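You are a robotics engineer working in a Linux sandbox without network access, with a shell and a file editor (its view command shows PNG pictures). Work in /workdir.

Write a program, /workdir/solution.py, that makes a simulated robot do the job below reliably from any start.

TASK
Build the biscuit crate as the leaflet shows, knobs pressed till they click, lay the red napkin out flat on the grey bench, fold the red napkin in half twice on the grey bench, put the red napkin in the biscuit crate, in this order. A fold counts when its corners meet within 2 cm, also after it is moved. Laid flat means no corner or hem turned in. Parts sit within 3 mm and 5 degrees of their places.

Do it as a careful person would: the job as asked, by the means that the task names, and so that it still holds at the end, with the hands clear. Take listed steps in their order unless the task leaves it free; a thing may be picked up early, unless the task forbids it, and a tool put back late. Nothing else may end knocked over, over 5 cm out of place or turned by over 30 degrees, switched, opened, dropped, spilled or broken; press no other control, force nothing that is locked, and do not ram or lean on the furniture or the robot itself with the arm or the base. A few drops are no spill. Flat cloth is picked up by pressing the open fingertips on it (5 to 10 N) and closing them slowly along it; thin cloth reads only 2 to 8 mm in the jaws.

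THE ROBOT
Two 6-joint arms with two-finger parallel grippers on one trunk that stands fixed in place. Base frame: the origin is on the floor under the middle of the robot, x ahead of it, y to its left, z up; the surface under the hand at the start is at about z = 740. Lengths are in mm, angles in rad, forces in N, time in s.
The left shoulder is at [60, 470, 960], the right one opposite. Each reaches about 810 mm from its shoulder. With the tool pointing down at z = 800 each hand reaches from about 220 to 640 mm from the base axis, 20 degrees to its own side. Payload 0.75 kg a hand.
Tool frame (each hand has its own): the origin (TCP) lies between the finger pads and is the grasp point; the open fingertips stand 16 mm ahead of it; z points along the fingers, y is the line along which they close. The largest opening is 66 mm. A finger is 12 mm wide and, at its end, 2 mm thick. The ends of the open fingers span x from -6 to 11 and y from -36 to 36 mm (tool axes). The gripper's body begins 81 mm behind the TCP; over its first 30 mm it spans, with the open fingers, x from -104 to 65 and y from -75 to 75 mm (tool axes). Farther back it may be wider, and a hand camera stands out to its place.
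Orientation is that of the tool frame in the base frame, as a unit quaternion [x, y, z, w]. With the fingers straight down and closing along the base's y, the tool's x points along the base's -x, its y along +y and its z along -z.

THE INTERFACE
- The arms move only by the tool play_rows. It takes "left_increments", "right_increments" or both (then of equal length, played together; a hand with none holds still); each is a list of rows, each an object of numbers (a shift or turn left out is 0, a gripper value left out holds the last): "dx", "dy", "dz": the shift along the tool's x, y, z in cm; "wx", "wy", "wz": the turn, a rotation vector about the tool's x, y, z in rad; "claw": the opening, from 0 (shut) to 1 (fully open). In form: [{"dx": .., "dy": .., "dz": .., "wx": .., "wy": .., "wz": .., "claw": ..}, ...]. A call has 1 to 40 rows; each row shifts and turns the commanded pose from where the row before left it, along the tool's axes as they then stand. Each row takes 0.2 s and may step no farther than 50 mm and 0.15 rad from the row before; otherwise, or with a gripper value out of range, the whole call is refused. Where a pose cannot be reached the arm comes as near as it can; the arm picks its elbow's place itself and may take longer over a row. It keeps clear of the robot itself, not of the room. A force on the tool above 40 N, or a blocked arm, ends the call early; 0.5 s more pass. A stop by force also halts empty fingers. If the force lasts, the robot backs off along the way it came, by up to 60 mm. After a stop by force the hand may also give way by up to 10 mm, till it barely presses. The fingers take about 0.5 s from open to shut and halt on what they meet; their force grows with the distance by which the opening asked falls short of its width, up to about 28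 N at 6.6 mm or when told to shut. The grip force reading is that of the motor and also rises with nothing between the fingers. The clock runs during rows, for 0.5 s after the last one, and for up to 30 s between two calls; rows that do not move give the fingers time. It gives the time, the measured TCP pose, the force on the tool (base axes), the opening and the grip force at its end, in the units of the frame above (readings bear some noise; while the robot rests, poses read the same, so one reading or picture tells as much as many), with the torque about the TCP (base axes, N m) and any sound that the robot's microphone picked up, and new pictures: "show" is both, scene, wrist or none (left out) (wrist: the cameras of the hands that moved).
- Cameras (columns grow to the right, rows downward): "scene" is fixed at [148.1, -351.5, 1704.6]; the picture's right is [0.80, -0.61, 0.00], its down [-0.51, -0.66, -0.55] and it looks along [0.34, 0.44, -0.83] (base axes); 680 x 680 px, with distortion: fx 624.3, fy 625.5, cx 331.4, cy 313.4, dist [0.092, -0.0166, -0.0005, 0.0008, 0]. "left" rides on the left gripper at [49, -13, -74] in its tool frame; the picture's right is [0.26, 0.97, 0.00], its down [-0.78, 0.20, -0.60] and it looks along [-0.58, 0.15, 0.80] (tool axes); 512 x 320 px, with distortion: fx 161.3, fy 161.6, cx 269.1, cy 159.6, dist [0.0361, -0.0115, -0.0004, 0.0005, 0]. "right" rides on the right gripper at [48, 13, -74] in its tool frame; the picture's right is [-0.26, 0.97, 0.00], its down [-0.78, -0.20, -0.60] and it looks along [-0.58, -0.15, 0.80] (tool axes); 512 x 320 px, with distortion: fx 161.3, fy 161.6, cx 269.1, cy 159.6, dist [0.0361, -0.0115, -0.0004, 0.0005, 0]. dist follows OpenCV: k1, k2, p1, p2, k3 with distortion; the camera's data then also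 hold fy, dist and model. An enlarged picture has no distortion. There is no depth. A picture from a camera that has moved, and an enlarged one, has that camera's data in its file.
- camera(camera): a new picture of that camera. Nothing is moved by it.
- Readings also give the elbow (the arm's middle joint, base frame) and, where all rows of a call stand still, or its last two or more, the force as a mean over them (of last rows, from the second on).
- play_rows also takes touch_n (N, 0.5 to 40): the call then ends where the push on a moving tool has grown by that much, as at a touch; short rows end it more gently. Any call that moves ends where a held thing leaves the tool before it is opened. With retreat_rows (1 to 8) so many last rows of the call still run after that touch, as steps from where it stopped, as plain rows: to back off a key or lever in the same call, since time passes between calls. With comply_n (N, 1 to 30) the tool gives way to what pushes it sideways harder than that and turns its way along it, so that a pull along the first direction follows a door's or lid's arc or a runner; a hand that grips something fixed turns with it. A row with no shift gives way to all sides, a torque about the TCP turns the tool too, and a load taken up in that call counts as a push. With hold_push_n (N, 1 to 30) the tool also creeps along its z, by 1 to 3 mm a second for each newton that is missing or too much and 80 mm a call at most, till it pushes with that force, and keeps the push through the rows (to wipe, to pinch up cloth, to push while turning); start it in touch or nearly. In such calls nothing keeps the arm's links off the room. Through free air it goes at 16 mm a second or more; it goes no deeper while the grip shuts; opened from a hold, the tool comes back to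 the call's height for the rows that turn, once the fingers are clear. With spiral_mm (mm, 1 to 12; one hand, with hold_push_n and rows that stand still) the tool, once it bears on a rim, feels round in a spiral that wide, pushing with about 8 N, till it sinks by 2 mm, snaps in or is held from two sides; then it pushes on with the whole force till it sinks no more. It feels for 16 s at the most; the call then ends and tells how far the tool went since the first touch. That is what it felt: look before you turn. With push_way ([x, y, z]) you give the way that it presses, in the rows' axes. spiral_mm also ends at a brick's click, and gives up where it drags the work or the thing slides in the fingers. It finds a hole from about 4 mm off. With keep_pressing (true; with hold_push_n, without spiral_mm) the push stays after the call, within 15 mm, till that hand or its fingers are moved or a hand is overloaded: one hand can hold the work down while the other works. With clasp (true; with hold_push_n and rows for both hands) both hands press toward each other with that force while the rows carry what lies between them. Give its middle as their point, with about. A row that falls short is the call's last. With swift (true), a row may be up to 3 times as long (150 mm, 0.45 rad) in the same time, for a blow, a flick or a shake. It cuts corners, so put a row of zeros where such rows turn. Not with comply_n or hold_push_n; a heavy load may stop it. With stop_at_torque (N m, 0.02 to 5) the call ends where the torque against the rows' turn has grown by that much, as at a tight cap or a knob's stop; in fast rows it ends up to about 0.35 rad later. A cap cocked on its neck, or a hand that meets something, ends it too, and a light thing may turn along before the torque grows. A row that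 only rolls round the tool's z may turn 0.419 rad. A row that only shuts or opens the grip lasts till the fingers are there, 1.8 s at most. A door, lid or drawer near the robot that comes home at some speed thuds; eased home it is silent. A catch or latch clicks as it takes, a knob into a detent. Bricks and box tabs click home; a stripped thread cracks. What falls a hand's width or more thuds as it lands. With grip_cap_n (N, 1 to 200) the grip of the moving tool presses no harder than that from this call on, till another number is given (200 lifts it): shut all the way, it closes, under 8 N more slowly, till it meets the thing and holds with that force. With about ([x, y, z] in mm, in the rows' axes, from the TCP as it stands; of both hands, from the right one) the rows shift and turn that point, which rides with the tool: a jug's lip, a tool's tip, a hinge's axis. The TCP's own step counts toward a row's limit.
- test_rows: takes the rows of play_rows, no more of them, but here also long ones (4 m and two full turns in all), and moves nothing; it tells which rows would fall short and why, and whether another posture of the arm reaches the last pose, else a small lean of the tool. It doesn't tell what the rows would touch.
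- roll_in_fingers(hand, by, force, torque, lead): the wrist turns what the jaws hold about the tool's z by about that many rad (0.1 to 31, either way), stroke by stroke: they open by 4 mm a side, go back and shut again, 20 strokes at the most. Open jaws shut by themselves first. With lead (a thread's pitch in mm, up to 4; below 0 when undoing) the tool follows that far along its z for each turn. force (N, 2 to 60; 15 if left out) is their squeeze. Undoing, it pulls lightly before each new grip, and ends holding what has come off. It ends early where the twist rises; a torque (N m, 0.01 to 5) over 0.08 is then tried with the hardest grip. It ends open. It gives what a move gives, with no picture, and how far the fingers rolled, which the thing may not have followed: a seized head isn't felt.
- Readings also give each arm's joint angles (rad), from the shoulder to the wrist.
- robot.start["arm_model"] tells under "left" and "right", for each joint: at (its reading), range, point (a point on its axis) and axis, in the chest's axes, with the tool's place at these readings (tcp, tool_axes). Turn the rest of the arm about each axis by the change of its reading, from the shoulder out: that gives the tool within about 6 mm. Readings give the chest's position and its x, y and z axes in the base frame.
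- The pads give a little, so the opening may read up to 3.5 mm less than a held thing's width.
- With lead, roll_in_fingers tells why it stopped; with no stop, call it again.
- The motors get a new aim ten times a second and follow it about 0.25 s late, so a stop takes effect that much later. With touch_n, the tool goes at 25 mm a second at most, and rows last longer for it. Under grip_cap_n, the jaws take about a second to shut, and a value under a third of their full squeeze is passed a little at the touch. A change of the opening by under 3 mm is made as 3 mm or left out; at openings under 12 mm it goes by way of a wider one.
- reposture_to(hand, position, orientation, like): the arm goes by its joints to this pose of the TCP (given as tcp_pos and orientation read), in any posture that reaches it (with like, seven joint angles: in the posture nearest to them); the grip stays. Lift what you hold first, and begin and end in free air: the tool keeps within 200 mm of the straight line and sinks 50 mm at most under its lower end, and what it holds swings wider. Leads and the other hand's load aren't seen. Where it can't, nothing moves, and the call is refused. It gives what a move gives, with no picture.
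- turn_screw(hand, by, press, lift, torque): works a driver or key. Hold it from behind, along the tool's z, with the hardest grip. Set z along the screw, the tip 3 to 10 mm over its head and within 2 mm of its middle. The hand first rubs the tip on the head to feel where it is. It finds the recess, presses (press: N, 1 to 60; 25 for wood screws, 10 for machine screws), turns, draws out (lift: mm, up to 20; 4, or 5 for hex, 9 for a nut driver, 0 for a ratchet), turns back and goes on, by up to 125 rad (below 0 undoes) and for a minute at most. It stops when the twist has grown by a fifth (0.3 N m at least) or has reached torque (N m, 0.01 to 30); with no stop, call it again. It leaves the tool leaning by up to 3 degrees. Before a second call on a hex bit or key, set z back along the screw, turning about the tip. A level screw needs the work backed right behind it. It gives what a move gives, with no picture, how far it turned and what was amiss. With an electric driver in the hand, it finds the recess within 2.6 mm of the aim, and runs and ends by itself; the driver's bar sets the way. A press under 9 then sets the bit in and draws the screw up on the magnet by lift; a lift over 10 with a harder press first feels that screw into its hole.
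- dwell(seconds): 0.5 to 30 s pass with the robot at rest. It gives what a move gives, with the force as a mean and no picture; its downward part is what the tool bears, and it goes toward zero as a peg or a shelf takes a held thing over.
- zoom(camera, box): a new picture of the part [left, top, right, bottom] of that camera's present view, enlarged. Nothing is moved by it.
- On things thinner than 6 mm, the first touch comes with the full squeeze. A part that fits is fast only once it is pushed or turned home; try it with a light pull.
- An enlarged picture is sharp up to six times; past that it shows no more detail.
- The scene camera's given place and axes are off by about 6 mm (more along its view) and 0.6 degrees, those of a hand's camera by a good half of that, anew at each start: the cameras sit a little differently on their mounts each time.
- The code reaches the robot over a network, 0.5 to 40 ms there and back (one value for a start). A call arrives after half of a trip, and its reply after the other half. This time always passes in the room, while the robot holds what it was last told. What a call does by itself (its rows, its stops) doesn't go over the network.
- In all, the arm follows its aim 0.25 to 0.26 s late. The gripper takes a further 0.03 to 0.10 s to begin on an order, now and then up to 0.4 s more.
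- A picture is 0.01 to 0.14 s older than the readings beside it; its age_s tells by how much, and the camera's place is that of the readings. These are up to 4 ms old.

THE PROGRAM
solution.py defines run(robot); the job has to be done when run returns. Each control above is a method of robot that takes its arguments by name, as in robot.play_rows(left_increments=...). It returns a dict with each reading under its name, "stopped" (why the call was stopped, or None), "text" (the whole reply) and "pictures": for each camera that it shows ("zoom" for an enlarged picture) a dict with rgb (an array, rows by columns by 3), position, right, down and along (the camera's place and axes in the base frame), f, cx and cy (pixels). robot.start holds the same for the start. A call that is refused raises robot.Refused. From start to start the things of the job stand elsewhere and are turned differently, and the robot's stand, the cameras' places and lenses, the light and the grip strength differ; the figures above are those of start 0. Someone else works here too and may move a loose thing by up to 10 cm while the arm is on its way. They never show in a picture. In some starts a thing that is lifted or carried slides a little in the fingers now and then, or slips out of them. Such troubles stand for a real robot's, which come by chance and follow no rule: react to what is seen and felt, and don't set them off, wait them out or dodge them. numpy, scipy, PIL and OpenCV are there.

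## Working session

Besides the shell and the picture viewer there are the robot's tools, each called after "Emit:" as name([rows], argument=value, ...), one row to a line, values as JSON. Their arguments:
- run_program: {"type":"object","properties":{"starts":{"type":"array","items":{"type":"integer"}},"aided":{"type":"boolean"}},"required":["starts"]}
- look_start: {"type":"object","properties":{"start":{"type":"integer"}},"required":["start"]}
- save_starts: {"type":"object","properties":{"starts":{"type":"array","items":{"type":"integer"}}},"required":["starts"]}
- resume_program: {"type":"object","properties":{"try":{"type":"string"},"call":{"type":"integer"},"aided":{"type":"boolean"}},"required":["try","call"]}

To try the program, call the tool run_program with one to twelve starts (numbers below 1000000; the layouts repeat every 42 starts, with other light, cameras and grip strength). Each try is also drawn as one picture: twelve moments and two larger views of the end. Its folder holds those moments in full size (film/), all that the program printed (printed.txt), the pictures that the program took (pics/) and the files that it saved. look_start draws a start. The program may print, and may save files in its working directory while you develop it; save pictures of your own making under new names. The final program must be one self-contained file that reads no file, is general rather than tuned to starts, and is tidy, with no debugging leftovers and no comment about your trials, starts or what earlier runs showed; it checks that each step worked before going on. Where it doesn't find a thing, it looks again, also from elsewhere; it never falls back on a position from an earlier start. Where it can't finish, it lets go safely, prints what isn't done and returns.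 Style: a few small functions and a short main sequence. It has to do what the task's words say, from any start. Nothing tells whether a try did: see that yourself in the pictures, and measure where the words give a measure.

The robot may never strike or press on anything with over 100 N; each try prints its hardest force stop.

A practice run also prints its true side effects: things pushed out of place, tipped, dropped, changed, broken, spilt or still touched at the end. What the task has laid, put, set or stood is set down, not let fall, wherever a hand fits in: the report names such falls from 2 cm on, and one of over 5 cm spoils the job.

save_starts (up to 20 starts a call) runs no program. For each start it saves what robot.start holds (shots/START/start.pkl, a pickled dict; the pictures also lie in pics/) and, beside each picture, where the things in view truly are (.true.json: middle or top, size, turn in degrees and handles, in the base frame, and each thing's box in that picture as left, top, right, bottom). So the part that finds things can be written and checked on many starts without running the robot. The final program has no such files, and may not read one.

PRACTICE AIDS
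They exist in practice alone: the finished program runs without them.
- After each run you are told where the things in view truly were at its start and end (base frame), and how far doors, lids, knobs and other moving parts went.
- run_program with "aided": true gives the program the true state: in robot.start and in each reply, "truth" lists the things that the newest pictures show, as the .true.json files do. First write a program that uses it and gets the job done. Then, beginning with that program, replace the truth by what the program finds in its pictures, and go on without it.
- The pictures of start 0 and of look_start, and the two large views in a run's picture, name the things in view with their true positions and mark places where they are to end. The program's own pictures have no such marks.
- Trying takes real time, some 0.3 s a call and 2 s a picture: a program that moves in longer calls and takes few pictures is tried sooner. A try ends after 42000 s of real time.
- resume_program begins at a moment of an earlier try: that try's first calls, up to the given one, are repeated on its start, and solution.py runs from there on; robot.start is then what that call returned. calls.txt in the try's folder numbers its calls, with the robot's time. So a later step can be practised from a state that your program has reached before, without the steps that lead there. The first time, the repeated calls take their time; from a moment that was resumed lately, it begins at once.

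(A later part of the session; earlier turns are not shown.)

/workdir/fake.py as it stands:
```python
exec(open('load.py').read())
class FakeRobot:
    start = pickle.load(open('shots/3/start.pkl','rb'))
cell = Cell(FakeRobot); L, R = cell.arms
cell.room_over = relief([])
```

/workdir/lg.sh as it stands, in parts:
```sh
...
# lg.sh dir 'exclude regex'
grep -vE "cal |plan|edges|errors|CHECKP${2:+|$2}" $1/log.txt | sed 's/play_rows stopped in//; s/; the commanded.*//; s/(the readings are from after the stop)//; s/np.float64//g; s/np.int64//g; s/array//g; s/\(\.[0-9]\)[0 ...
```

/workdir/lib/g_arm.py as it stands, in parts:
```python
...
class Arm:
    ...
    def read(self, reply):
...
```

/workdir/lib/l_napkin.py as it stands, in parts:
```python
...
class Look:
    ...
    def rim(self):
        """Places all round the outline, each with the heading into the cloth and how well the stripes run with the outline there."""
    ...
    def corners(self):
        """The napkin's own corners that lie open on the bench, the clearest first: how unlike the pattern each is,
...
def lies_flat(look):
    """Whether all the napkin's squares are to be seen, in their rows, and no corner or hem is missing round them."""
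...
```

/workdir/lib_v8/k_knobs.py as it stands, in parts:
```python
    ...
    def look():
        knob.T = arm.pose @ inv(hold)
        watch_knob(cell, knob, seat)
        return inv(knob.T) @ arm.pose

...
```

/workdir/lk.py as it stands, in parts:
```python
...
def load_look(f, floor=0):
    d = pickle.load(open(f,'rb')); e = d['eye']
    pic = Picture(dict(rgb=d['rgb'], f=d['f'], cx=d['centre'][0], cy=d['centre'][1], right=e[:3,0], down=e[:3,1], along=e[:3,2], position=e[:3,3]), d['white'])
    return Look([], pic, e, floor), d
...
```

```bash
cd /workdir && cat lib/k_knobs.py; cat exp/w1.py exp/w3.py exp/e9.py exp/x_f2.py; nproc
```

```text
# ---------------------------------------------------------------- knobs

PEG_OUT = PEG_TOP - POST_TOP - 8         # how far a peg stands out of its rail


def hand_points(opening):
    """Points all over the hand, in tool axes."""
    points = [block(*[np.linspace(a, b, (b - a) // 9 + 2) for a, b in box]) for box in HAND_BOXES]
    for z in np.r_[17:-10:-3, -10:-70:-8]:
        back, front, thick = (np.interp(z, [-45, -25, 0, 17], v) for v in ([-28, -20, -9, -1.5], [30, 24, 15, 9], [27, 22, 10, 2]))
        ys = opening / 2 + np.linspace(0, thick, 4)
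        points.append(block(np.linspace(back, front, 6), np.r_[ys, -ys], [z]))
    return np.vstack(points)


def relief(things):
    """A function that tells how far points stay above the bench and the things on it."""
    heights = np.full((1800, 1200), BENCH, np.float32)
    for points in sorted((apply(t.T, v) for t in things for v in t.shape.vertices), key=lambda p: p[:, 2].max()):
        cv2.fillConvexPoly(heights, cv2.convexHull((points[:, :2] + [0, 900]).round().astype(np.int32)), points[:, 2].max())
    heights = cv2.dilate(heights, np.ones((3, 3)))
    return lambda p: (p[:, 2] - heights[(p[:, 1] + 900).astype(int), p[:, 0].astype(int).clip(0)]).min()


def knob_at(head, tilt, toward):
    """The pose of a knob with its head at a point, tipped by tilt toward a heading."""
    return frame(head, turn(Z, toward) @ turn(Y, tilt)) @ frame(-BULB)


def match_knob(views, place, cell=0.7, half=48):
    """Rough poses of a knob near a place, the likeliest first: its outline is tried in all attitudes on the red in each picture."""
    span, patches = (np.arange(-half, half) + 0.5) * cell, []
    for picture, eye in views:
        sight = unit(place - eye.T[:3, 3])
        axes = np.array([unit(np.cross(sight, X)), unit(np.cross(sight, np.cross(sight, X)))])
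        at = picture.project(place + span[None, :, None] * axes[0] + span[:, None, None] * axes[1], eye.T) - 0.5
        sign = 2 * picture.likeness("red") - 1 + 0.5 * picture.likeness("robot")
        patches.append((axes, cv2.remap(sign, at.astype(np.float32), None, cv2.INTER_LINEAR)))
    trials, rows = [], np.vstack([axes for axes, _ in patches] + [0.15 * Z])
    for tilt, toward in [(0, 0)] + list(itertools.product((82, 102, 125, 163), range(0, 360, 12))):
        T, score, offsets = knob_at(np.zeros(3), tilt, toward), 0, []
        for axes, sign in patches:
            outline = np.zeros((60, 60), np.float32)
            for vertices in KNOB.vertices:
                cv2.fillConvexPoly(outline, cv2.convexHull(((apply(T, vertices) @ axes.T / cell + 29.5) * 8).astype(np.int32)), 1, shift=3)
            _, top, _, corner = cv2.minMaxLoc(cv2.matchTemplate(sign, outline, cv2.TM_CCORR))
            score, offsets = score + top, offsets + list((np.array(corner) + 30 - half) * cell)
        trials.append((score, shifted(T, place + np.linalg.lstsq(rows, offsets + [0], rcond=None)[0])))
    poses = []
    for _, T in sorted(trials, key=lambda trial: -trial[0]):
        if all(T[:3, 2] @ other[:3, 2] < 0.85 for other in poses):
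            poses.append(T)
    return poses[:4]


def red_spots(cell, picture, eye):
    """The places of the small red patches on the bench that belong to nothing known."""
    known = [thing for thing in cell.built if thing.shape.colour in ("red", "cream")]
    taken = paint(known, lambda p: picture.project(p, eye), eye, tuple(picture.size)) >= 0
    mask = (picture.likeness("red") > 0.5) & ~ndimage.binary_dilation(taken, iterations=4)
    _, _, stats, middles = cv2.connectedComponentsWithStats(mask.astype(np.uint8))
    places = picture.on_level(middles[1:], eye, BENCH + 16)
    areas = stats[1:, 4] * (apply(inv(eye), places)[:, 2] / picture.f) ** 2
    return [(area, p) for p, area in zip(places, areas) if 90 < area < 1500 and 225 < p[0] < 640 and -70 < p[1] < cell.left.wall + 20]


def spot_knobs(cell, station):
    """Places where loose knobs may lie, the likeliest first, as the left hand and the scene camera see them."""
    arm = cell.left
    offset, bearing, elevation = (([-100, 30, 0], 175, 68), ([-100, -150, 0], 130, 70), ([20, -20, 0], 150, 75))[station % 3]
    target = apply(cell.rack.T, offset)
    arm.swing(aimed(arm, target, 320, bearing, elevation))
    arm.grip(OPENING, 1)
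    spots = [spot for picture, eye in cell.views([target + block([-200, 300], [-400, 300], [0])], [arm]) for spot in red_spots(cell, picture, eye.T)]
    places = []
    for _, place in sorted(spots, key=lambda spot: abs(np.log(spot[0] / 480))):
        if all(np.linalg.norm(place - other) > 20 for other in places):
            places.append(place)
    log('spots', np.array(places)[:, :2].ravel() if places else None)
    return places


def measure_knob(cell, place):
    """The knob at a place, seen from two sides; None if there is none."""
    arm, views, bearings = cell.left, [], []
    for turned, elevation in ((55, 62), (-55, 62), (0, 60), (110, 66), (-110, 66), (0, 85), (180, 70)):
        bearing = heading(arm.shoulder - place) + turned
        T = aimed(arm, place, 230, bearing, elevation, -0.4 * turned)
        if len(views) < 2 and arm.posture(T) is not None:
            arm.swing(T)
            arm.grip(OPENING, 1)
            views += cell.views([place + block([-26, 26], [-26, 26], [0])], [arm], scene=False)
    knobs = []
    for T in match_knob(views, place):
        knobs.append(Guess(T, KNOB, 3, (10, 10, 0)))
        cell.fit([(picture, Guess(eye.T, None, 1, 0.15)) for picture, eye in views], knobs[-1:], CLOSE)
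    knob = max(knobs, key=lambda k: k.share)
    draw('knob', views, [knob], cell.things)
    log('knob', place, [round(k.share, 2) for k in knobs], apply(knob.T, 14 * Z), 'tilt', np.degrees(np.arccos(knob.T[2, 2])), heading(knob.T[:, 2]))
    return knob if knob.share > 0.35 else None


def knob_hold(lean, flip, depth, spin=0):
    return frame(BULB, turn(Z, spin) @ turn(Y, lean) @ pointing_down(flip)) @ frame([-3, 0, -depth])


def knob_holds(arm, T, things, rise=0.0):
    """For each way to hold a knob, the easiest tool pose at which the hand has it at T, and its cost."""
    T = knob_at(apply(T, BULB), np.degrees(np.arccos(np.clip(T[2, 2], -1, 1))), heading(T[:, 2]))
    hand, room_over, best = hand_points(30), relief(things), {}
    for *way, spin in itertools.product(range(0, 180, 6), (0, 180), (10.5, 13), range(0, 360, 10)):
        pose = T @ knob_hold(*way, spin)
        slant = np.degrees(np.arccos(np.clip(-pose[2, 2], -1, 1)))
        if slant < 68 and abs(pose[2, 1]) < 0.52 and (room := room_over(apply(pose, hand)) + rise) > -2.5:
            cost = (slant / 35) ** 2 + 6 * pose[2, 1] ** 2 + np.exp(1 - 0.5 * room) * 0.5 + 0.4 * (way[2] > 11)
            least = best.get(tuple(way), (np.inf,))[0]
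            if cost < least and (cost := cost + column(arm, pose, CARRY)[0]) < least:
                best[tuple(way)] = cost, pose
    return best


def plan_knob(cell, takes, seats):
    """The easiest move of a knob to any of the seats: cost, tool pose to take it, tool pose on it, and its pose at the end."""
    plans = [(np.inf, None, None, None)]
    for ends in (knob_holds(cell.left, seat, cell.things + [Guess(cell.rack.T, BOARD)]) for seat in seats):
        plans += [(cost + ends[way][0], pose, knob_hold(*way), ends[way][1] @ inv(knob_hold(*way)))
                  for way, (cost, pose) in takes.items() if way in ends]
    return min(plans, key=lambda plan: plan[0])


def knob_takes(cell, knob, places):
    """The ways to take a knob from where it lies. The bench is taken to be as high as the knob's underside."""
    things = cell.things + [Guess(cell.rack.T, BOARD)]
    rise = np.clip(-relief(things)(knob.corners[np.argsort(knob.corners[:, 2])[:1]]), -2, 4)
    others = [Guess(knob_at(p, 0, 0), KNOB) for p in places if np.linalg.norm((p - apply(knob.T, 14 * Z))[:2]) > 20]
    log('rise', rise)
    return knob_holds(cell.left, knob.T, things + others, rise)


def take_knob(cell, knob, pose):
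    """Picks a knob up with the tool at this pose. False if it was not there, or did not stay in the fingers."""
    arm = cell.left
    swing_over(arm, pose, CARRY)
    arm.move(shifted(pose, 32 * Z), width=31, step=15, rest=1)
    arm.settle()
    views = cell.views([knob.corners], [arm], scene=False)
    head = apply(knob.expect(knob.T, 3, (6, 6, 0)).T, BULB)
    cell.fit(views, [knob], (5,) + CLOSE)
    draw('pick', views, [knob], cell.things)
    log('pick', knob.share, apply(knob.T, BULB) - head, deg(gap(knob.prior, knob.T))[3:], 'tool', pose[:3, 2], pose[:3, 0])
    pose = shifted(pose, apply(knob.T, BULB) - head)
    if knob.share > 0.4 and arm.move(shifted(pose, 20 * Z), pose, step=5, rest=2):
        rep(arm, 'at')
        arm.grip(0, 6)
        rep(arm, 'shut')
        arm.move(shifted(arm.goal, 20 * Z), step=6)
    arm.rise(CARRY)
    return 15 < arm.width < 26


def watch_knob(cell, knob, seat):
    """Fits the knob to what both hands see of it over its peg."""
    rail = min((t for t in cell.built if t.shape is RAIL), key=lambda t: np.linalg.norm(t.T[:3, 3] - seat[:3, 3]))
    anchors = [Guess(cell.base.T, BASE), Guess(rail.T, RAIL, (0.3, 0.3, 0.2), 0.1)]
    views = cell.views([np.vstack([knob.corners, seat[:3, 3] + block([-14, 14], [-14, 14], [-12])])], cell.arms, scene=False, trust=2)
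    fit(views, [knob.expect(knob.T, 2.5, (7, 7, 0))] + anchors, [t for t in cell.built if t is not rail], (5,) + CLOSE)
    draw('peg', views, [knob] + anchors, [t for t in cell.built if t is not rail])
    arm = cell.left
    log('  peg', knob.share, [round(a.share, 2) for a in anchors], 'moved', deg(gap(knob.prior, knob.T)), 'off', knob.T[:3, 3] - seat[:3, 3], 'axis', np.degrees(knob.T[:2, 2]), 'err', gap(arm.goal, arm.pose)[:3], 'F', arm.force)


def set_on_peg(cell, knob, hold, seat):
    """Lowers the knob in the left hand on to its peg and lets go. False if it does not go on."""
    arm = cell.left

    def look():
        knob.T = arm.pose @ inv(hold)
        watch_knob(cell, knob, seat)
        return inv(knob.T) @ arm.pose

    over = lambda up: shifted(seat @ hold, up * Z)
    is_on = lambda: knob.T[2, 3] - seat[2, 3] < PEG_OUT - 4 and np.linalg.norm((knob.T - seat)[:2, 3]) < 2.5
    swing_over(arm, over(0), CARRY)
    for attempt in range(5):
        for up, step in ((PEG_OUT + 14, 8), (PEG_OUT + 5, 3)):
            arm.move(over(arm.goal[2, 3] - over(0)[2, 3] - 3), over(up), step=step, rest=1)
            arm.settle()
            hold = look()
            if arm.width < 12 or knob.share < 0.3:
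                return False
        arm.move(over(PEG_OUT + 3), over(1), step=1.5, rest=2)
        look()
        if not is_on():
            wiggle(arm, 3, 0)
            look()
        if is_on():
            arm.relax(1)
            arm.grip(31)
            arm.rise(CARRY, step=15)
            return True
        arm.rise(over(PEG_OUT + 35)[2, 3], step=6)
    return False


def press_ways(cell, knob):
    """The ways to set the tips of the nearly shut fingers on top of a knob: cost, arm and tool pose."""
    hand, room_over = hand_points(4), relief([thing for thing in cell.things if thing is not knob])
    for lean, flip, spin in itertools.product(range(0, 41, 4), (0, 180), range(0, 360, 15)):
        R = turn(Z, spin) @ turn(Y, lean) @ pointing_down(flip)
        pose = frame(apply(knob.T, 28 * Z), R) @ frame([np.clip(25 * R[2, 0], -4.5, 4.5) - 3.75, 0, -TIP - 1])
        if room_over(apply(pose, hand)) > 8:
            for arm in cell.arms:
                yield (lean / 10) ** 2 + column(arm, pose, CARRY)[0] + 1.5 * (arm is cell.right), arm, pose


def press_knob(cell, knob):
    """Presses a knob that sits on its peg, harder and harder. True if it clicked."""
    cost, arm, pose = min(press_ways(cell, knob), key=lambda way: way[0])
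    log('press plan', cost, arm.side, pose[:3, 2], pose[:3, 1])
    clicks = arm.clicks
    if arm is cell.right:
        park(cell.left)
    swing_over(arm, pose, CARRY)
    arm.move(shifted(pose, 25 * Z), width=40, step=12, rest=1)
    arm.settle()
    seen = Guess(knob.T, KNOB, (3, 3, 0.5), 0)
    views = cell.views([knob.corners], [arm], scene=False)
    fit(views, [seen], [t for t in cell.things if t is not knob], (5,) + CLOSE)
    draw('press', views, [seen], [t for t in cell.things if t is not knob])
    log('  press look', seen.share, gap(knob.T, seen.T)[:3])
    if seen.share > 0.3:
        pose = shifted(pose, gap(knob.T, seen.T)[:3])
        arm.move(shifted(pose, 12 * Z), width=4, step=5, rest=3)
        arm.settle()
        arm.move(shifted(pose, -2 * Z), step=3, rest=1)
        for force in (6, 10, 14, 18, 21, 24):
            ran = arm.lean_on(-force * Z)
            log('  lean', force, 'off', gap(pose, arm.pose)[:3], 'F', arm.force, 'w', arm.width)
            if not ran or arm.clicks > clicks or arm.pose[2, 3] < pose[2, 3] - 9:
                break
        arm.lean_on(0 * Z)
    arm.rise(CARRY, step=12)
    if arm is cell.right:
        watch_from(cell, -110)
    return arm.clicks > clicks


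def lay_knob(cell, pose):
    """Sets the knob in the left hand down, with the tool at about this pose."""
    arm = cell.left
    swing_over(arm, pose, CARRY)
    arm.move(shifted(pose, 25 * Z), step=15)
    arm.move(shifted(pose, -3 * Z), step=4, rest=2)
    arm.play([arm.goal] * 6, np.linspace(22, 34, 6))
    arm.rise(CARRY, step=15)


def fit_knobs(cell):
    pegs = [frame([x, y, POST_TOP + 8]) for x in (-PITCH, PITCH) for y in (-PITCH, PITCH)]
    rest, tried = cell.rack.T @ knob_at([-85, 17.5, 22], 82, 180), []
    for _ in range(16):
        if not pegs:
            return
        log('== knob', len(pegs))
        places = spot_knobs(cell, len(tried))
        place = min(places, key=lambda p: sum(np.linalg.norm(p - other) < 20 for other in tried), default=None)
        knob = None if place is None else measure_knob(cell, place)
        if knob is None:
            tried.append(np.zeros(3) if place is None else place)
            continue
        find_crate(cell)
        takes = knob_takes(cell, knob, places)
        cost, pose, hold, seat = plan_knob(cell, takes, [cell.base.T @ peg for peg in pegs])
        log('plan', cost)
        if cost > 8:
            cost, pose, hold, seat = plan_knob(cell, takes, [rest])
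            log('plan rest', cost)
            if pose is not None and take_knob(cell, knob, pose):
                lay_knob(cell, seat @ hold)
            else:
                tried.append(place)
        elif take_knob(cell, knob, pose):
            log('seat', seat[:3, 3], 'tool', (seat @ hold)[:3, 2], (seat @ hold)[:3, 0])
            clicks = cell.left.clicks
            if not set_on_peg(cell, knob, hold, seat):
                cell.left.rise(CARRY)
                lay_knob(cell, pose)
                continue
            cell.built[knob] = pegs.pop(int(np.argmin([np.linalg.norm(apply(cell.base.T, peg[:3, 3]) - seat[:3, 3]) for peg in pegs])))
            cell.things.append(knob)
            cell.place_crate(cell.base.T)
            if not (cell.left.clicks > clicks or any(press_knob(cell, knob) for attempt in range(3))):
                log('NO CLICK')
        else:
            tried.append(place)
    raise Failed("not all knobs are on")


def run(robot):
    robot = Spy(robot); P['until'] = 800
    cell = Cell(robot); L, R = cell.arms
    try:
        parts = survey(cell)
        calibrate(cell, L, cell.base); park(L); calibrate(cell, R, cell.base)
        put_aside(cell); checkpoint(cell, 'aside')
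        drag(cell); checkpoint(cell, 'swapped')
        cloth(cell)
    except Failed as e:
        log('FAILED', e); print('FAILED', e)


def drag(cell):
    arm, base = cell.right, cell.base
    def true_base():
        for cam in ('scene', 'right', 'left'):
            t = [t for t in truths(cell.robot, cam) if 'base' in t['name']]
            if t:
                T = true_frame(t[0]); return cell.place_crate(frame(T[:3, 3], turn(Z, wrap(heading(T[:, 0]), 90))))
    for k in range(9):
        d = gap(base.T, CRATE_ASIDE); log('drag', deg(d)[[0, 1, 5]])
        if abs(d[0]) < 25 and abs(d[1]) < 35 and abs(d[5]) < 0.2: break
        goal = frame(base.T[:3, 3] + [d[0], np.clip(d[1], -150, 150), 0], CRATE_ASIDE[:3, :3])
        post = PITCH * (1 if d[5] < 0 else -1) * (1 if d[1] < 0 else -1) if base.T[1, 3] < 40 else -PITCH
        hold = cheapest(arm, [(abs(l) / 20, base.T @ h, goal @ h, h) for yaw in (0, 90, -90, 180) for l, to in ((0, 0), (25, 30), (25, -90)) for h in [frame([post, -PITCH if post < 0 or base.T[1, 3] > -150 else PITCH, 45], pointing_down(yaw, l, to))]])[3]
        swing_over(arm, base.T @ hold, CARRY)
        arm.move(shifted(base.T @ hold, 50 * Z), width=50); arm.move(base.T @ hold, step=10, rest=1); arm.grip(0, 3)
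        arm.move(goal @ hold, step=9, rest=1); arm.relax(1); arm.grip(50); arm.rise(CARRY)
        cell.place_crate(goal); true_base()


def cloth(cell, first=0):
    for k, step in list(enumerate((lambda: lay_flat(cell), lambda: fold(cell, 1), lambda: fold(cell, 2), lambda: put_in(cell))))[first:]:
        log('==== step', k); step(); checkpoint(cell, 'step%d' % k)
    park(*cell.arms)


def run(robot):
    robot = Spy(robot); next_params()
    cell = restore(robot, '/workdir/runs/' + P['from'], P.get('call')); L, R = cell.arms
    cell.room_over = relief(cell.things)
    try:
        exec(open('/workdir/exp/' + P['do']).read(), {**globals(), **locals()})
    except Failed as e:
        log('FAILED', e); print('FAILED', e)


def run(robot):
    robot = Spy(robot)
    cell = Cell(robot); L, R = cell.arms
    park(R); park(L)
    parts = survey(cell)
    calibrate(cell, L, cell.base); park(L); calibrate(cell, R, cell.base)
    try:
        watch_from(cell, -110)
        move_crate(cell, L, CRATE_AT)
        build_walls(cell, parts)
        checkpoint(cell, 'walls')
        fit_knobs(cell)
    except Failed as e:
        log('FAILED', e); print('FAILED', e); return
    park(L)
    checkpoint(cell, 'knobs')
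PEEK[0] = True
fold(cell, 2); checkpoint(cell, 'folded')
put_in(cell)
2
```

View /workdir/start0/pics/000_scene.png

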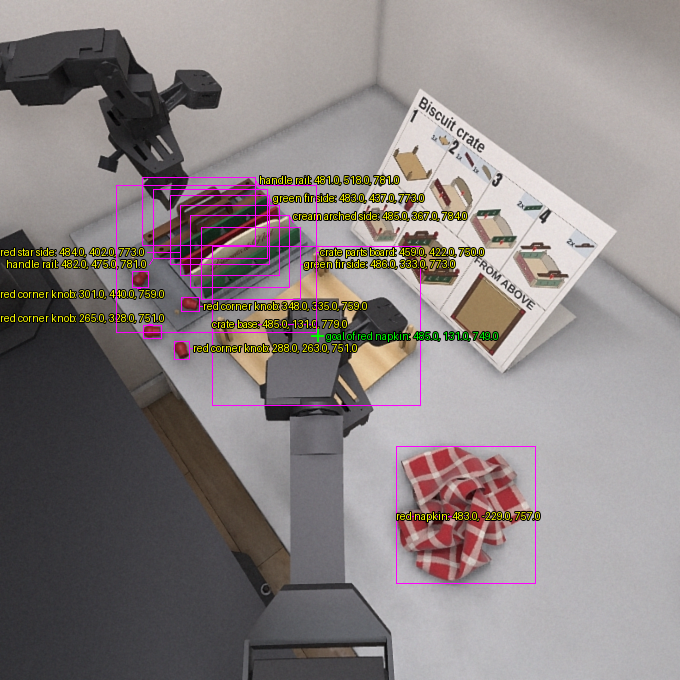

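```bash
cd /workdir && ls runs | tail -20; ls runs/087_start3 | grep -v '^[vh]0' ; for d in runs/087_start*; do echo "== $d"; grep -E "NAP hung|KITE|SCOOPED|take best|take hem|lay out|STRETCH|FAILED|squares" $d/log.txt | sed 's/np.float64//g; s/array//g' | awk '/NAP hung/{print $1,"hung",$5,$6,$7,$8,$9,$10,$11,$12,$13,$14,$15,$16; next} /KITE/{print $1,"KITE",$4; next} /take best/{print $1,"best",$5,$6; next} /take hem/{next} /squares/{print $1,"sq",$4,$6; next} /SCOOPED/{print $1,"SC",$5,$6,$7,$8,$9,$10; next} {print $1,$3,$4}' | tr -d '[],' | tr '\n' '|' | cut -c1-1500; echo; done | head -12
```

```text
086_start25
086_start3
086_start7
086_start8
087_start1
087_start10
087_start12
087_start14
087_start16
087_start19
087_start21
087_start24
087_start25
087_start3
087_start7
087_start8
088_start3
089_start3
090_start3
091_start3
aside.pkl
calls.txt
film
film.png
log.txt
pics
printed.txt
solution.py
step0.pkl
step1.pkl
step2.pkl
swapped.pkl
== runs/087_start1
53 best 0.12 right|81 SC 2.3 1.9 1.4   |90 hung 621 -241 777 705 -177 957 594 -234 1159 721 -260 898|155 sq 12 0.27|155 best 2.96 right|194 SC 5.5 1.9 25.2   |208 hung 281 151 744 272 120 884 334 133 1209 287 139 887|220 KITE 384.79|220 best inf None|220 best 1.65 left|249 SC 2.7 2.1 7.1   |269 best 0.96 left|297 SC 2.1 1.9 0.8   |297 lay out|324 sq 55 0.91|324 STRETCH 2|351 sq 58 0.96|351 STRETCH 3|376 sq 62 1.00|376 STRETCH 2|402 sq 63 1.00|402 STRETCH 3|427 sq 64 1.05|432 sq 64 1.05|462 SC 2.3 2.3 2.1 2.1 0.0 1.1|481 sq 2 93.3|481 FAILED the|

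== runs/087_start10
45 best 0.26 right|72 SC 3.4 2.4 1.6   |81 hung 617 -221 882 628 -214 751 683 -249 899 655 -235 1189|158 sq 11 0.31|158 best 1.25 right|185 SC 1.7 1.7 1.4   |196 hung 374 162 883 303 151 1184 338 108 931 320 205 803|214 KITE 324.33|214 best inf None|214 best 3.99 left|246 SC 4.8 1.0 26.6   |265 best 4.35 left|300 SC 3.7 4.1 5.3   |300 lay out|325 sq 31 0.44|325 best 0.91 left|352 SC 2.0 2.0 1.5   |362 hung 344 -173 893 370 -183 777 323 -155 919 328 -131 1163|374 KITE 337.33|374 best inf None|374 best 1.59 right|401 SC 2.0 2.0 1.3   |421 best 1.45 right|452 SC 2.4 2.4 1.5   |452 lay out|477 sq 42 0.66|488 best 1.72 left|500 sq 42 0.66|511 best 1.72 left|523 sq 42 0.66|540 sq 42 0.66|558 sq 42 0.66|575 sq 42 0.66|586 best 1.55 left|598 sq 42 0.66|609 best 1.98 left|620 sq 42 0.66|638 sq 42 0.66|649 best 2.01 left|661 sq 42 0.66|672 best 1.72 left|684 sq 42 0.66|701 sq 42 0.66|713 best 1.87 left|724 sq 42 0.66|736 best 1.57 left|748 sq 42 0.66|766 sq 42 0.66|784 sq 42 0.66|795 best 1.70 left|807 sq 42 0.66|818 best 1.67 left|823 FAILED the|

== runs/087_start12
45 best 0.27 right|74 SC 2.9 2.3 1.7   |82 hung 596 -201 886 676 -252 754 630 -274 906 644 -249 1194|191 FAILED the|

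== runs/087_start14
45 best 3.51 right|71 SC 2.2 2.5 1.7   |80 hung 635 -276 794 683 -230 890 607 -256 1185 631 -214 953|170 sq 12 0.25|170 best 1.96 right|199 SC 4.0 2.9 2.9   |199 FAILED the|
```

```bash
cd /workdir && cat show.py; for s in 1 10 16 19; do ls runs/087_start$s/v*look.jpg | wc -l; done; python3 - <<'E'
import cv2,glob,numpy as np
rows=[]
for s in (1,10,16,19,8,24):
    fs=sorted(glob.glob(f'runs/087_start{s}/v*look.jpg'))[2:12]
    ims=[cv2.putText(cv2.resize(cv2.imread(f),(190,190),interpolation=cv2.INTER_AREA),f'{s}:'+f.split('/v')[1][:4],(2,12),0,0.4,(255,0,0),1) for f in fs]
    ims+=[np.zeros((190,190,3),np.uint8)]*(10-len(ims))
    rows.append(np.hstack(ims))
cv2.imwrite('tmp/m.jpg',np.vstack(rows))
E
```

```text
import sys, glob
from PIL import Image, ImageDraw
# show.py width file... : packs pictures in rows, scaled to a height
H=int(sys.argv[1]); W=1400
ims=[]
for f in sys.argv[2:]:
    i=Image.open(f).convert('RGB')
    if '_s_' in f: i=i.crop((130,130,600,600))
    k=min(H/i.height, W/i.width); i=i.resize((int(i.width*k),int(i.height*k)),Image.LANCZOS)
    ImageDraw.Draw(i).text((3,3),'/'.join(f.split('/')[-2:])[4:-4],fill=(0,0,255)); ims.append(i)
x=y=0; pos=[]
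for i in ims:
    if x+i.width>W: x=0;y+=H
    pos.append((x,y)); x+=i.width
M=Image.new('RGB',(max(p[0]+i.width for p,i in zip(pos,ims)),y+H))
for p,i in zip(pos,ims): M.paste(i,p)
M.save('/workdir/tmp/m.jpg',quality=88); print(M.size)
13
25
23
20
```

View /workdir/tmp/m.jpg

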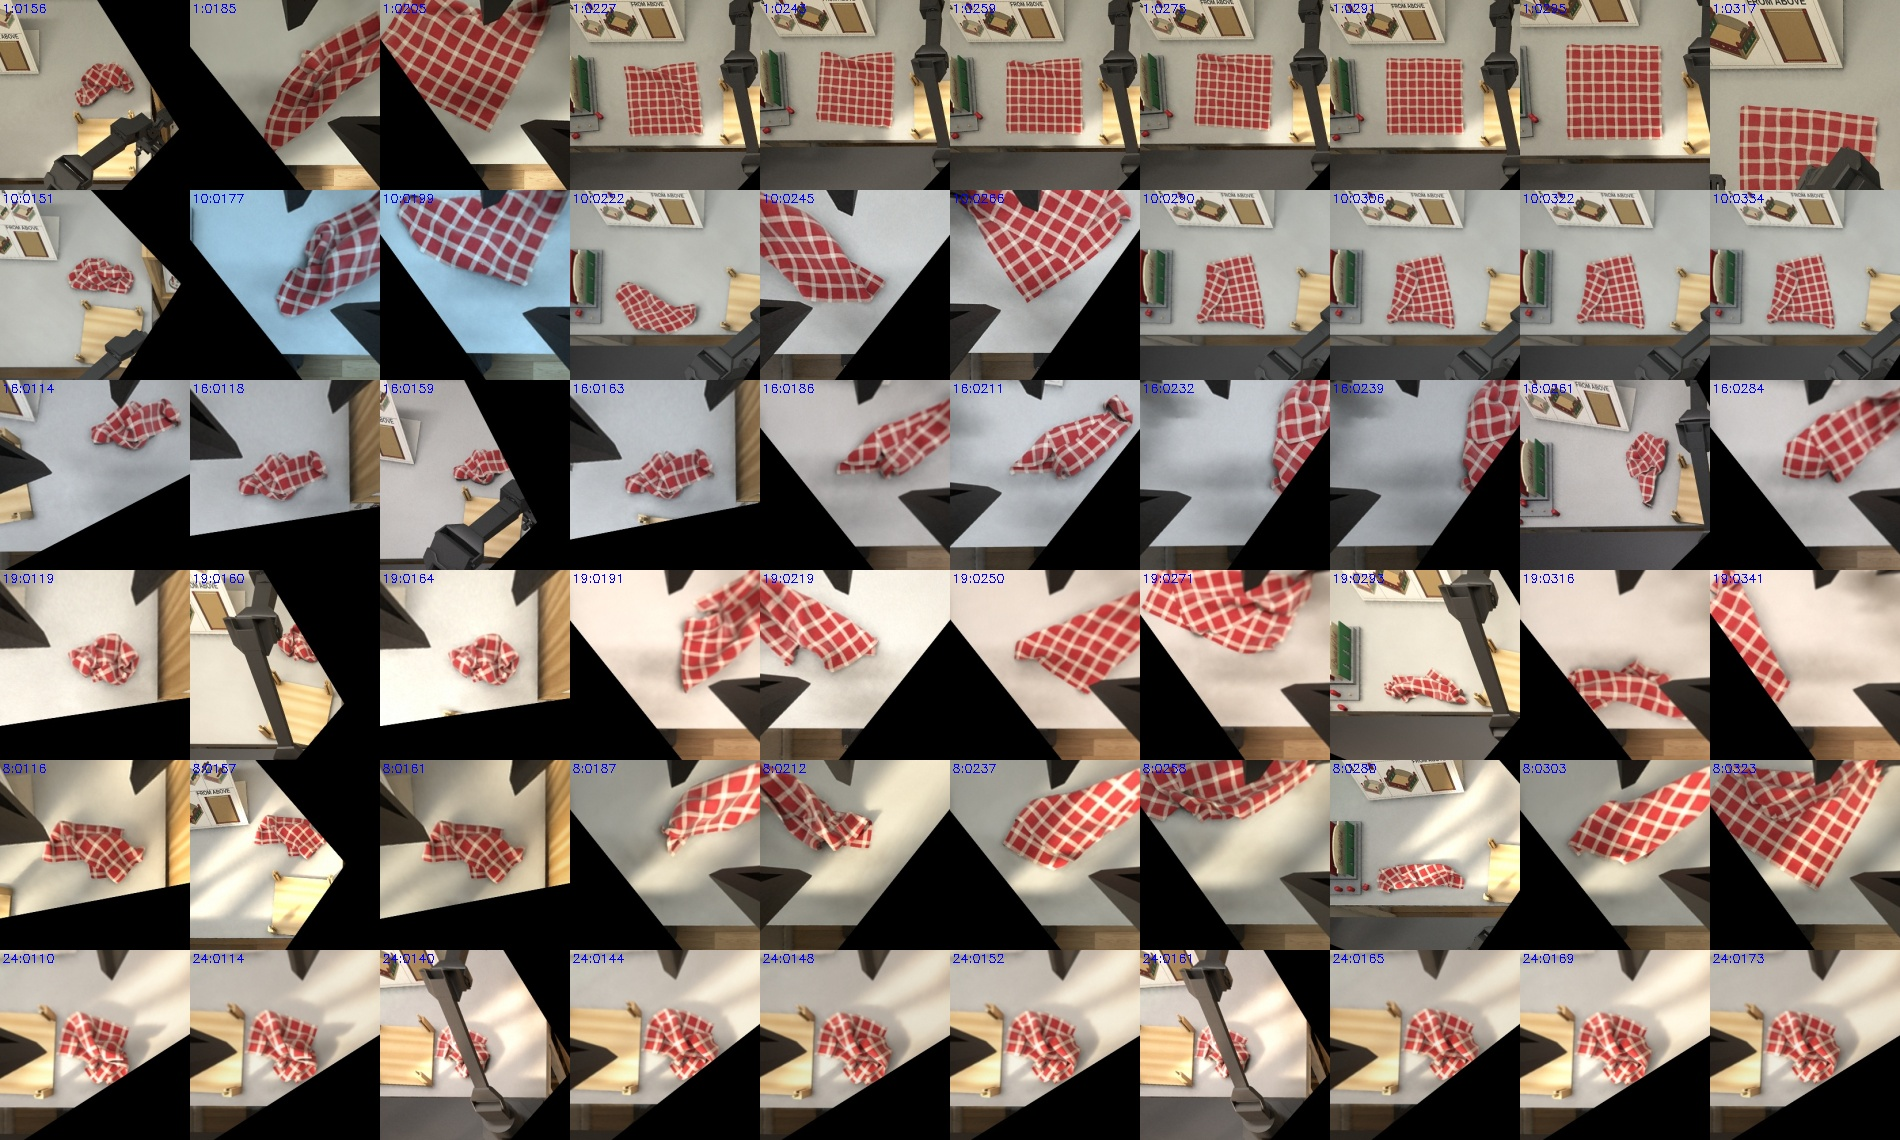

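```bash
cd /workdir && cat lk.py; head -5 runs/087_start3/calls.txt | cut -c1-200; sed -n 200,240p runs/087_start3/calls.txt | cut -c1-110; cat runs/087_start3/printed.txt | head; cat > tmp/prof.py <<'E'
import time
exec(open('lk.py').read())
P={}; log=lambda *a:None
import glob
for f in sorted(glob.glob('runs/087_start1/v*look.pkl'))[2:6]:
    t=time.process_time(); l=load_look(f); t1=time.process_time(); c=l.corners(); t2=time.process_time(); r=l.rim(); t3=time.process_time(); lies_flat(l); t4=time.process_time()
    print(f, round(t1-t,2), round(t2-t1,2), round(t3-t2,2), round(t4-t3,2))
E
python3 tmp/prof.py
```

```text
exec(open('fake.py').read())
def load_look(f, floor=0):
    d = pickle.load(open(f,'rb')); e = d['eye']
    pic = Picture(dict(rgb=d['rgb'], f=d['f'], cx=d['centre'][0], cy=d['centre'][1], right=e[:3,0], down=e[:3,1], along=e[:3,2], position=e[:3,3]), d['white'])
    return Look([], pic, e, floor), d
def top(look, middle, h, n=600, marks=(), floor=0):
    xs = middle[0] + np.linspace(h, -h, n); ys = middle[1] + np.linspace(h, -h, n)
    Pp = np.stack(np.broadcast_arrays(xs[:, None], ys[None, :], 741.+floor), -1)
    im = cv2.remap(look.picture.rgb, (look.picture.project(Pp, look.eye) - 0.5).astype(np.float32), None, cv2.INTER_LINEAR)
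    px = lambda p: (int((middle[1] + h - p[1]) * (n - 1) / (2 * h)), int((middle[0] + h - p[0]) * (n - 1) / (2 * h)))
    for pts, col in marks:
        for p in pts: cv2.circle(im, px(p), 3, col, -1 if len(pts) < 70 else 1)
    return im[..., ::-1].copy()
1 1.6 s reposture_to
2 3.6 s reposture_to
3 3.7 s zoom
4 4.1 s zoom
5 4.1 s zoom
200 256.5 s play_rows
201 261.4 s play_rows
202 268.9 s play_rows
203 269.0 s camera
204 277.5 s play_rows
205 278.2 s play_rows
206 278.3 s camera
207 280.7 s reposture_to
208 281.4 s play_rows
209 281.4 s zoom
210 291.8 s reposture_to
211 293.3 s play_rows
212 293.3 s zoom
213 294.9 s play_rows
214 295.9 s dwell
215 298.4 s play_rows
216 301.7 s play_rows
217 305.1 s play_rows
218 306.6 s play_rows
219 308.6 s play_rows
220 309.9 s play_rows
221 311.7 s play_rows
222 313.2 s play_rows
223 318.8 s play_rows
224 325.7 s play_rows
225 325.7 s camera
226 327.3 s play_rows
227 328.6 s play_rows
228 330.3 s reposture_to
229 331.5 s play_rows
230 331.5 s zoom
231 337.3 s reposture_to
232 338.6 s play_rows
233 338.6 s zoom
234 339.8 s play_rows
235 341.5 s reposture_to
236 342.3 s play_rows
237 342.3 s zoom
238 348.1 s reposture_to
239 349.4 s play_rows
240 349.4 s zoom
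FAILED the napkin does not lie folded in the crateTraceback (most recent call last):
  File "/workdir/tmp/prof.py", line 6, in <module>
    t=time.process_time(); l=load_look(f); t1=time.process_time(); c=l.corners(); t2=time.process_time(); r=l.rim(); t3=time.process_time(); lies_flat(l); t4=time.process_time()
                                                                     ^^^^^^^^^
AttributeError: 'tuple' object has no attribute 'corners'
```

```bash
cd /workdir && cat fake.py; sed -i 's/l=load_look(f);/l=load_look(f)[0];/' tmp/prof.py; python3 tmp/prof.py; python3 - <<'E'
import re
L=[l.split() for l in open('/workdir/runs/087_start3/calls.txt')]
t=[float(l[1]) for l in L]; n=[l[3] for l in L]
import collections
c=collections.Counter(); k=collections.Counter()
for i in range(1,len(L)): c[(n[i-1],n[i])]+=t[i]-t[i-1]; k[(n[i-1],n[i])]+=1
for a,b in c.most_common(10): print(a,round(b),k[a])
print(collections.Counter(n), t[-1])
E
ls -la --time-style=full-iso runs/087_start3/v*look.jpg | awk '{print $7,$9}' | cut -c1-8,19-60 | head -40
```

```text
exec(open('load.py').read())
class FakeRobot:
    start = pickle.load(open('shots/3/start.pkl','rb'))
cell = Cell(FakeRobot); L, R = cell.arms
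cell.room_over = relief([])
runs/087_start1/v0124_look.pkl 0.1 3.44 0.02 0.0
runs/087_start1/v0156_look.pkl 0.1 3.34 0.02 0.0
runs/087_start1/v0161_look.pkl 0.05 2.47 0.02 0.0
runs/087_start1/v0185_look.pkl 0.05 8.95 0.04 0.0
('play_rows', 'play_rows') 426 176
('zoom', 'reposture_to') 104 35
('camera', 'play_rows') 75 15
('camera', 'reposture_to') 66 21
('reposture_to', 'reposture_to') 56 30
('reposture_to', 'play_rows') 52 44
('zoom', 'play_rows') 47 19
('dwell', 'play_rows') 43 17
('play_rows', 'reposture_to') 32 17
('play_rows', 'dwell') 17 17
Counter({'play_rows': 271, 'reposture_to': 104, 'zoom': 103, 'camera': 40, 'dwell': 22}) 930.0
21:34:37 runs/087_start3/v0086_look.jpg
21:36:06 runs/087_start3/v0114_look.jpg
21:37:53 runs/087_start3/v0138_look.jpg
21:37:57 runs/087_start3/v0142_look.jpg
21:38:56 runs/087_start3/v0183_look.jpg
21:38:59 runs/087_start3/v0187_look.jpg
21:41:10 runs/087_start3/v0209_look.jpg
21:43:26 runs/087_start3/v0230_look.jpg
21:43:58 runs/087_start3/v0237_look.jpg
21:44:34 runs/087_start3/v0247_look.jpg
21:47:12 runs/087_start3/v0272_look.jpg
21:49:48 runs/087_start3/v0293_look.jpg
21:52:14 runs/087_start3/v0316_look.jpg
21:53:57 runs/087_start3/v0339_look.jpg
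21:55:59 runs/087_start3/v0362_look.jpg
21:58:13 runs/087_start3/v0384_look.jpg
21:58:43 runs/087_start3/v0400_look.jpg
21:59:10 runs/087_start3/v0416_look.jpg
21:59:15 runs/087_start3/v0420_look.jpg
22:00:00 runs/087_start3/v0440_look.jpg
22:00:24 runs/087_start3/v0448_look.jpg
22:01:06 runs/087_start3/v0464_look.jpg
22:02:57 runs/087_start3/v0489_look.jpg
22:03:34 runs/087_start3/v0497_look.jpg
22:04:15 runs/087_start3/v0510_look.jpg
22:05:20 runs/087_start3/v0526_look.jpg
22:06:41 runs/087_start3/v0539_look.jpg
```

```bash
cd /workdir && grep -h -B2 -E "STOP.*force" runs/087_start*/log.txt | grep -vE "^--|plan" | sed 's/play_rows stopped in//; s/np.float64//g; s/array//g' | cut -c1-150 | head -50; grep -h SCOOPED runs/087_start*/log.txt | awk '{print $4,$5,$6,$7,$8,$9,$10}' | tr -d '[],' | tr '\n' ';' | cut -c1-2500
```

```text
 453 #309   straddle [-1.4  1.2  0.1  2.2] [-1.3  1.  -0.3  1.6]
 454 #310    STOP  row 8 (left hand): the force on the tool passed its limit at 49 N (the readings are from after the stop); the commanded pose is now
 239 #186   straddle [ 3.6  2.6 -0.1  3.5]
 241 #187    STOP  row 9 (left hand): the force on the tool passed its limit at 40 N (the readings are from after the stop); the commanded pose is now
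 174 #162 drag [  30. -109.   -2.]
 178 #166    STOP  row 1 (right hand): the force on the tool passed its limit at 48 N (the readings are from after the stop); the commanded pose is no
 159 #148 drag [  28. -187.   -3.]
 168 #153    STOP  row 15 (right hand): the force on the tool passed its limit at 40 N (the readings are from after the stop); the commanded pose is n
 307 #218   straddle [ 2.4  1.7 -0.1  2.4]
 309 #219    STOP  row 8 (left hand): the force on the tool passed its limit at 46 N (the readings are from after the stop); the commanded pose is now
 821 #470   straddle [ 0.4  1.  -0.3  1.6] [ 0.4  1.4 -0.4  1.7]
 823 #471    STOP  row 9 (right hand): the force on the tool passed its limit at 40 N (the readings are from after the stop); the commanded pose is no
30.00 2.3 1.9 1.4   ;30.00 5.5 1.9 25.2   ;30.00 2.7 2.1 7.1   ;30.00 2.1 1.9 0.8   ;30.00 2.3 2.3 2.1 2.1 0.0 1.1;30.00 3.4 2.4 1.6   ;30.00 1.7 1.7 1.4   ;30.00 4.8 1.0 26.6   ;30.00 3.7 4.1 5.3   ;30.00 2.0 2.0 1.5   ;30.00 2.0 2.0 1.3   ;30.00 2.4 2.4 1.5   ;30.00 2.9 2.3 1.7   ;30.00 2.2 2.5 1.7   ;30.00 4.0 2.9 2.9   ;30.00 2.5 2.3 0.6   ;30.00 2.7 2.3 2.0   ;30.00 1.5 2.1 0.1   ;30.00 4.6 1.7 33.1   ;30.00 2.1 2.1 2.6   ;30.00 3.8 2.1 33.1   ;30.00 2.3 2.3 1.8   ;30.00 2.5 2.5 2.2   ;30.00 2.9 1.9 2.0   ;30.00 2.3 2.3 2.4   ;30.00 2.3 2.1 2.3 2.1 2.5 1.2;48 4.4 4.8 4.2 2.9 5.8 0.6;30.00 2.3 1.9 1.8   ;30.00 3.8 4.2 6.5   ;30.00 3.0 2.3 25.8   ;30.00 2.7 2.3 0.8   ;30.00 2.3 2.3 1.9   ;30.00 2.3 2.3 1.2   ;30.00 1.5 2.3 0.0   ;30.00 3.4 1.9 1.7   ;30.00 2.3 1.9 1.5   ;30.00 2.3 1.9 2.0   ;30.00 2.7 1.5 25.9   ;30.00 4.2 2.3 0.1   ;30.00 4.6 3.4 1.5 1.9 0.1 1.9;30.00 4.2 2.1 0.3   ;30.00 2.1 2.1 0.2   ;30.00 1.8 1.8 1.9   ;30.00 2.3 2.1 1.1   ;30.00 2.1 2.3 0.1   ;30.00 1.8 1.8 2.0   ;30.00 2.3 2.3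 29.3   ;30.00 3.4 1.8 0.2   ;30.00 3.4 1.8 31.3   ;30.00 7.8 3.4 4.1   ;30.00 2.1 2.3 0.0   ;30.00 4.7 3.1 5.1   ;30.00 2.1 2.1 31.4   ;30.00 2.1 2.1 2.8   ;30.00 4.3 2.3 2.2   ;30.00 2.9 2.3 5.1   ;30.00 1.7 2.0 1.4   ;30.00 2.0 2.0 1.5   ;30.00 2.0 2.0 0.1   ;30.00 2.0 2.0 2.2   ;30.00 2.3 2.3 0.7   ;30.00 4.1 2.0 2.2   ;30.00 4.9 2.0 1.5   ;30.00 2.0 2.0 1.5   ;30.00 2.0 2.6 1.7 2.3 1.9 13.8;30.00 2.0 2.0 1.1   ;30.00 2.6 2.3 0.1   ;30.00 3.2 2.0 2.1   ;30.00 8.4 2.3 1.5   ;30.00 2.3 2.3 1.6   ;30.00 1.6 1.5 0.1   ;30.00 3.1 2.4 1.8   ;30.00 2.4 2.2 5.3   ;30.00 1.9 1.9 0.1   ;30.00 2.2 2.2 14.1   ;30.00 1.9 1.3 23.8   ;30.00 4.3 1.6 23.9   ;30.00 2.1 2.1 1.8   ;30.00 1.9 1.9 24.0   ;30.00 2.7 1.9 0.8   ;30.00 2.2 2.9 1.9 1.9 0.5 1.0;48 5.0 9.8 3.0 3.0 1.7 0.5;54 3.1 3.1 0.9   ;30.00 2.4 2.4 2.0   ;30.00 2.4 2.4 2.0   ;30.00 2.4 2.4 1.7   ;30.00 2.0 2.0 33.0   ;30.00 4.8 1.7 32.6   ;30.00 3.4 2.0 1.2   ;30.00 2.0 2.0 3.0   ;30.00 4.1 2.0 1.1   ;30.00 2.0 2.0 0.8   ;30.00 2.0 2.0 1.3   ;30.00 2.0 2.4 2.0 1.7 1.2 0.0;30.00 2.4 2.4 2.7 2.4 1.5 3.5;30.00 2.4 3.1 2.4 2.7 2.1 4.9;
```

```bash
cd /workdir && cat lib/d_shape.py | head -70; sed -n 1,200p lib/e_fit.py | grep -nE "^def |^class |^    def |\"\"\"" ; sed -n '/^def search/,$p' lib/e_fit.py
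```

```text
# ---------------------------------------------------------------- shapes

def block(xs, ys, zs):
    return np.array([[x, y, z] for x in xs for y in ys for z in zs], float)


def lathe(profile, at=(0, 0), sides=32):
    a = np.arange(sides) * 2 * np.pi / sides
    return np.array([[at[0] + r * np.cos(t), at[1] + r * np.sin(t), z] for r, z in profile for t in a])


def slab(outline, ys):
    return np.array([[x, y, z] for x, z in outline for y in ys], float)


class Shape:
    """A rigid thing of one colour, made of convex solids, with sample points on its edges."""

    def __init__(self, colour, solids, holes=(), spacing=1.5):
        self.colour, self.corners = colour, np.vstack(solids)
        hulls = [ConvexHull(s) for s in solids]
        self.solids = [h.equations[np.unique(h.equations.round(4), axis=0, return_index=True)[1]] for h in hulls]
        self.vertices = [h.points[h.vertices] for h in hulls]
        self.balls = [(s.mean(0), np.linalg.norm(s - s.mean(0), axis=1).max()) for s in solids]
        samples = np.vstack([self.edge_samples(h, spacing) for h in hulls])
        points, faces = samples[:, :3], samples[:, 6:].reshape(-1, 2, 3)
        bare = (self.distance(points + 0.2 * faces[:, 0]) > 0.02) & (self.distance(points + 0.2 * faces[:, 1]) > 0.02)
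        samples = np.vstack([samples[bare]] + [self.rim_samples(*hole) for hole in holes])
        self.points, self.along, self.faces = samples[:, :3], samples[:, 3:6], samples[:, 6:].reshape(-1, 2, 3)
        self.rim = np.arange(len(samples)) >= bare.sum()
        self.sharp = (self.faces[:, 0] * self.faces[:, 1]).sum(1) < 0.75

    @staticmethod
    def edge_samples(hull, spacing):
        rows = []
        for i, (corners, neighbours) in enumerate(zip(hull.simplices, hull.neighbors)):
            for k, j in enumerate(neighbours):
                n, m = hull.equations[i, :3], hull.equations[j, :3]
                if j > i and n @ m < 0.9999:
                    a, b = hull.points[np.delete(corners, k)]
                    count = max(1, int(np.linalg.norm(b - a) / spacing))
                    rows += [np.r_[a + (b - a) * (s + 0.5) / count, unit(b - a), n, m] for s in range(count)]
        return np.array(rows)

    @staticmethod
    def rim_samples(centre, radius):
        return np.array([np.r_[centre + radius * level(a), level(a + 90), Z, Z] for a in range(0, 360, 15)])

    def distance(self, points):
        """About how far each point lies outside the shape."""
        return np.min([(points @ p[:, :3].T + p[:, 3]).max(1) for p in self.solids], axis=0)

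    def crossed(self, starts, ways, shrink=0.12):
        """Which of the segments from starts to starts + ways pass through the shape."""
        hit = np.zeros(len(starts), bool)
        lengths = (ways ** 2).sum(1)
        for planes, (centre, radius) in zip(self.solids, self.balls):
            nearest = np.clip(((centre - starts) * ways).sum(1) / lengths, 0, 1)
            i = np.flatnonzero(~hit & (((starts + nearest[:, None] * ways - centre) ** 2).sum(1) < radius ** 2))
            rate = ways[i] @ planes[:, :3].T + 1e-9
            t = -(starts[i] @ planes[:, :3].T + planes[:, 3] + shrink) / rate
            hit[i] = np.where(rate < 0, t, 0).max(1, initial=0) < np.where(rate > 0, t, 1).min(1, initial=1)
        return hit
5:class Guess:
6:    """The pose of a thing or a camera, and how unsure it is (mm along and degrees about its own axes)."""
8:    def __init__(self, T, shape=None, shift=0.0, tilt=0.0):
12:    def expect(self, T, shift=0.0, tilt=0.0, axes=None):
20:    def corners(self):
24:    def share(self):
25:        """The share of its edges that the last fit found in the pictures."""
29:def blocked(things, starts, ways, shrink=0.12):
36:def visible_edges(thing, things, picture, eye, outline_only):
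37:    """Edge points of the thing that the camera should see, their normals in the picture, and which are outline."""
62:def profiles(image, pixels, normals, reach):
63:    """The image along each normal, from -reach to reach pixels."""
70:def find_edges(picture, colour, pixels, normals, free, reach, coarse):
71:    """How far along each normal the edge lies in the picture, and how clear it is (0 to 1)."""
97:def fit(views, things, others=(), reaches=(8, 5, 3, 1.5, 0.8, 0.6)):
98:    """Moves the things and the cameras until the things' edges lie on those in the pictures.
100:    views: (picture, Guess of its camera); others: things that only hide; reaches: how far (mm) each round looks."""
144:def paint(things, to_pixels, eye, size):
145:    """A picture of the things as the eye sees them: in each pixel the number of the thing, or -1."""
153:def search(picture, eye, things, reach, yaws, cell=2.5):
154:    """Shifts and turns a group of things over the bench to where its colours suit the picture best. Gives that score."""
def search(picture, eye, things, reach, yaws, cell=2.5):
    """Shifts and turns a group of things over the bench to where its colours suit the picture best. Gives that score."""
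    middle = np.vstack([t.corners for t in things]).mean(0)
    half = int(max(np.linalg.norm(t.corners - middle, axis=1).max() for t in things) / cell) + 25
    span = np.arange(-half - int(reach / cell), half + int(reach / cell)) * cell + cell / 2
    plane = middle + span[None, :, None] * X + span[:, None, None] * Y
    at = (picture.project(plane, eye) - 0.5).astype(np.float32)
    flat = lambda image: cv2.remap(image, at, None, cv2.INTER_LINEAR)
    free = flat(1 - picture.likeness("robot"))
    signs = {colour: (2 * flat(picture.likeness(colour)) - 1) * free for colour in {t.shape.colour for t in things} - {"grey"}}
    on_plane = lambda p: (eye[:2, 3] + (p - eye[:3, 3])[:, :2] * ((middle[2] - eye[2, 3]) / (p[:, 2:] - eye[2, 3])) - middle[:2]) / cell + half
    best = (-np.inf, None)
    for yaw in yaws:
        motion = frame(middle, turn(Z, yaw)) @ frame(-middle)
        labels = paint([Guess(motion @ t.T, t.shape) for t in things], on_plane, eye, (2 * half, 2 * half))
        ring = cv2.dilate(np.uint8(labels >= 0), np.ones((11, 11))) & (labels < 0)
        score = 0
        for colour, sign in signs.items():
            own = np.isin(labels, [k for k, t in enumerate(things) if t.shape.colour == colour])
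            weights = own / max(own.sum(), 200) - 0.5 * ring / ring.sum()
            score = score + cv2.matchTemplate(sign, weights.astype(np.float32), cv2.TM_CCORR) / (1.5 * len(signs))
        _, top, _, (column, row) = cv2.minMaxLoc(score)
        best = max(best, (top, shifted(motion, (np.array([column, row, int(reach / cell)]) - int(reach / cell)) * cell)), key=lambda b: b[0])
    for thing in things:
        thing.T = best[1] @ thing.T
    return best[0]
```

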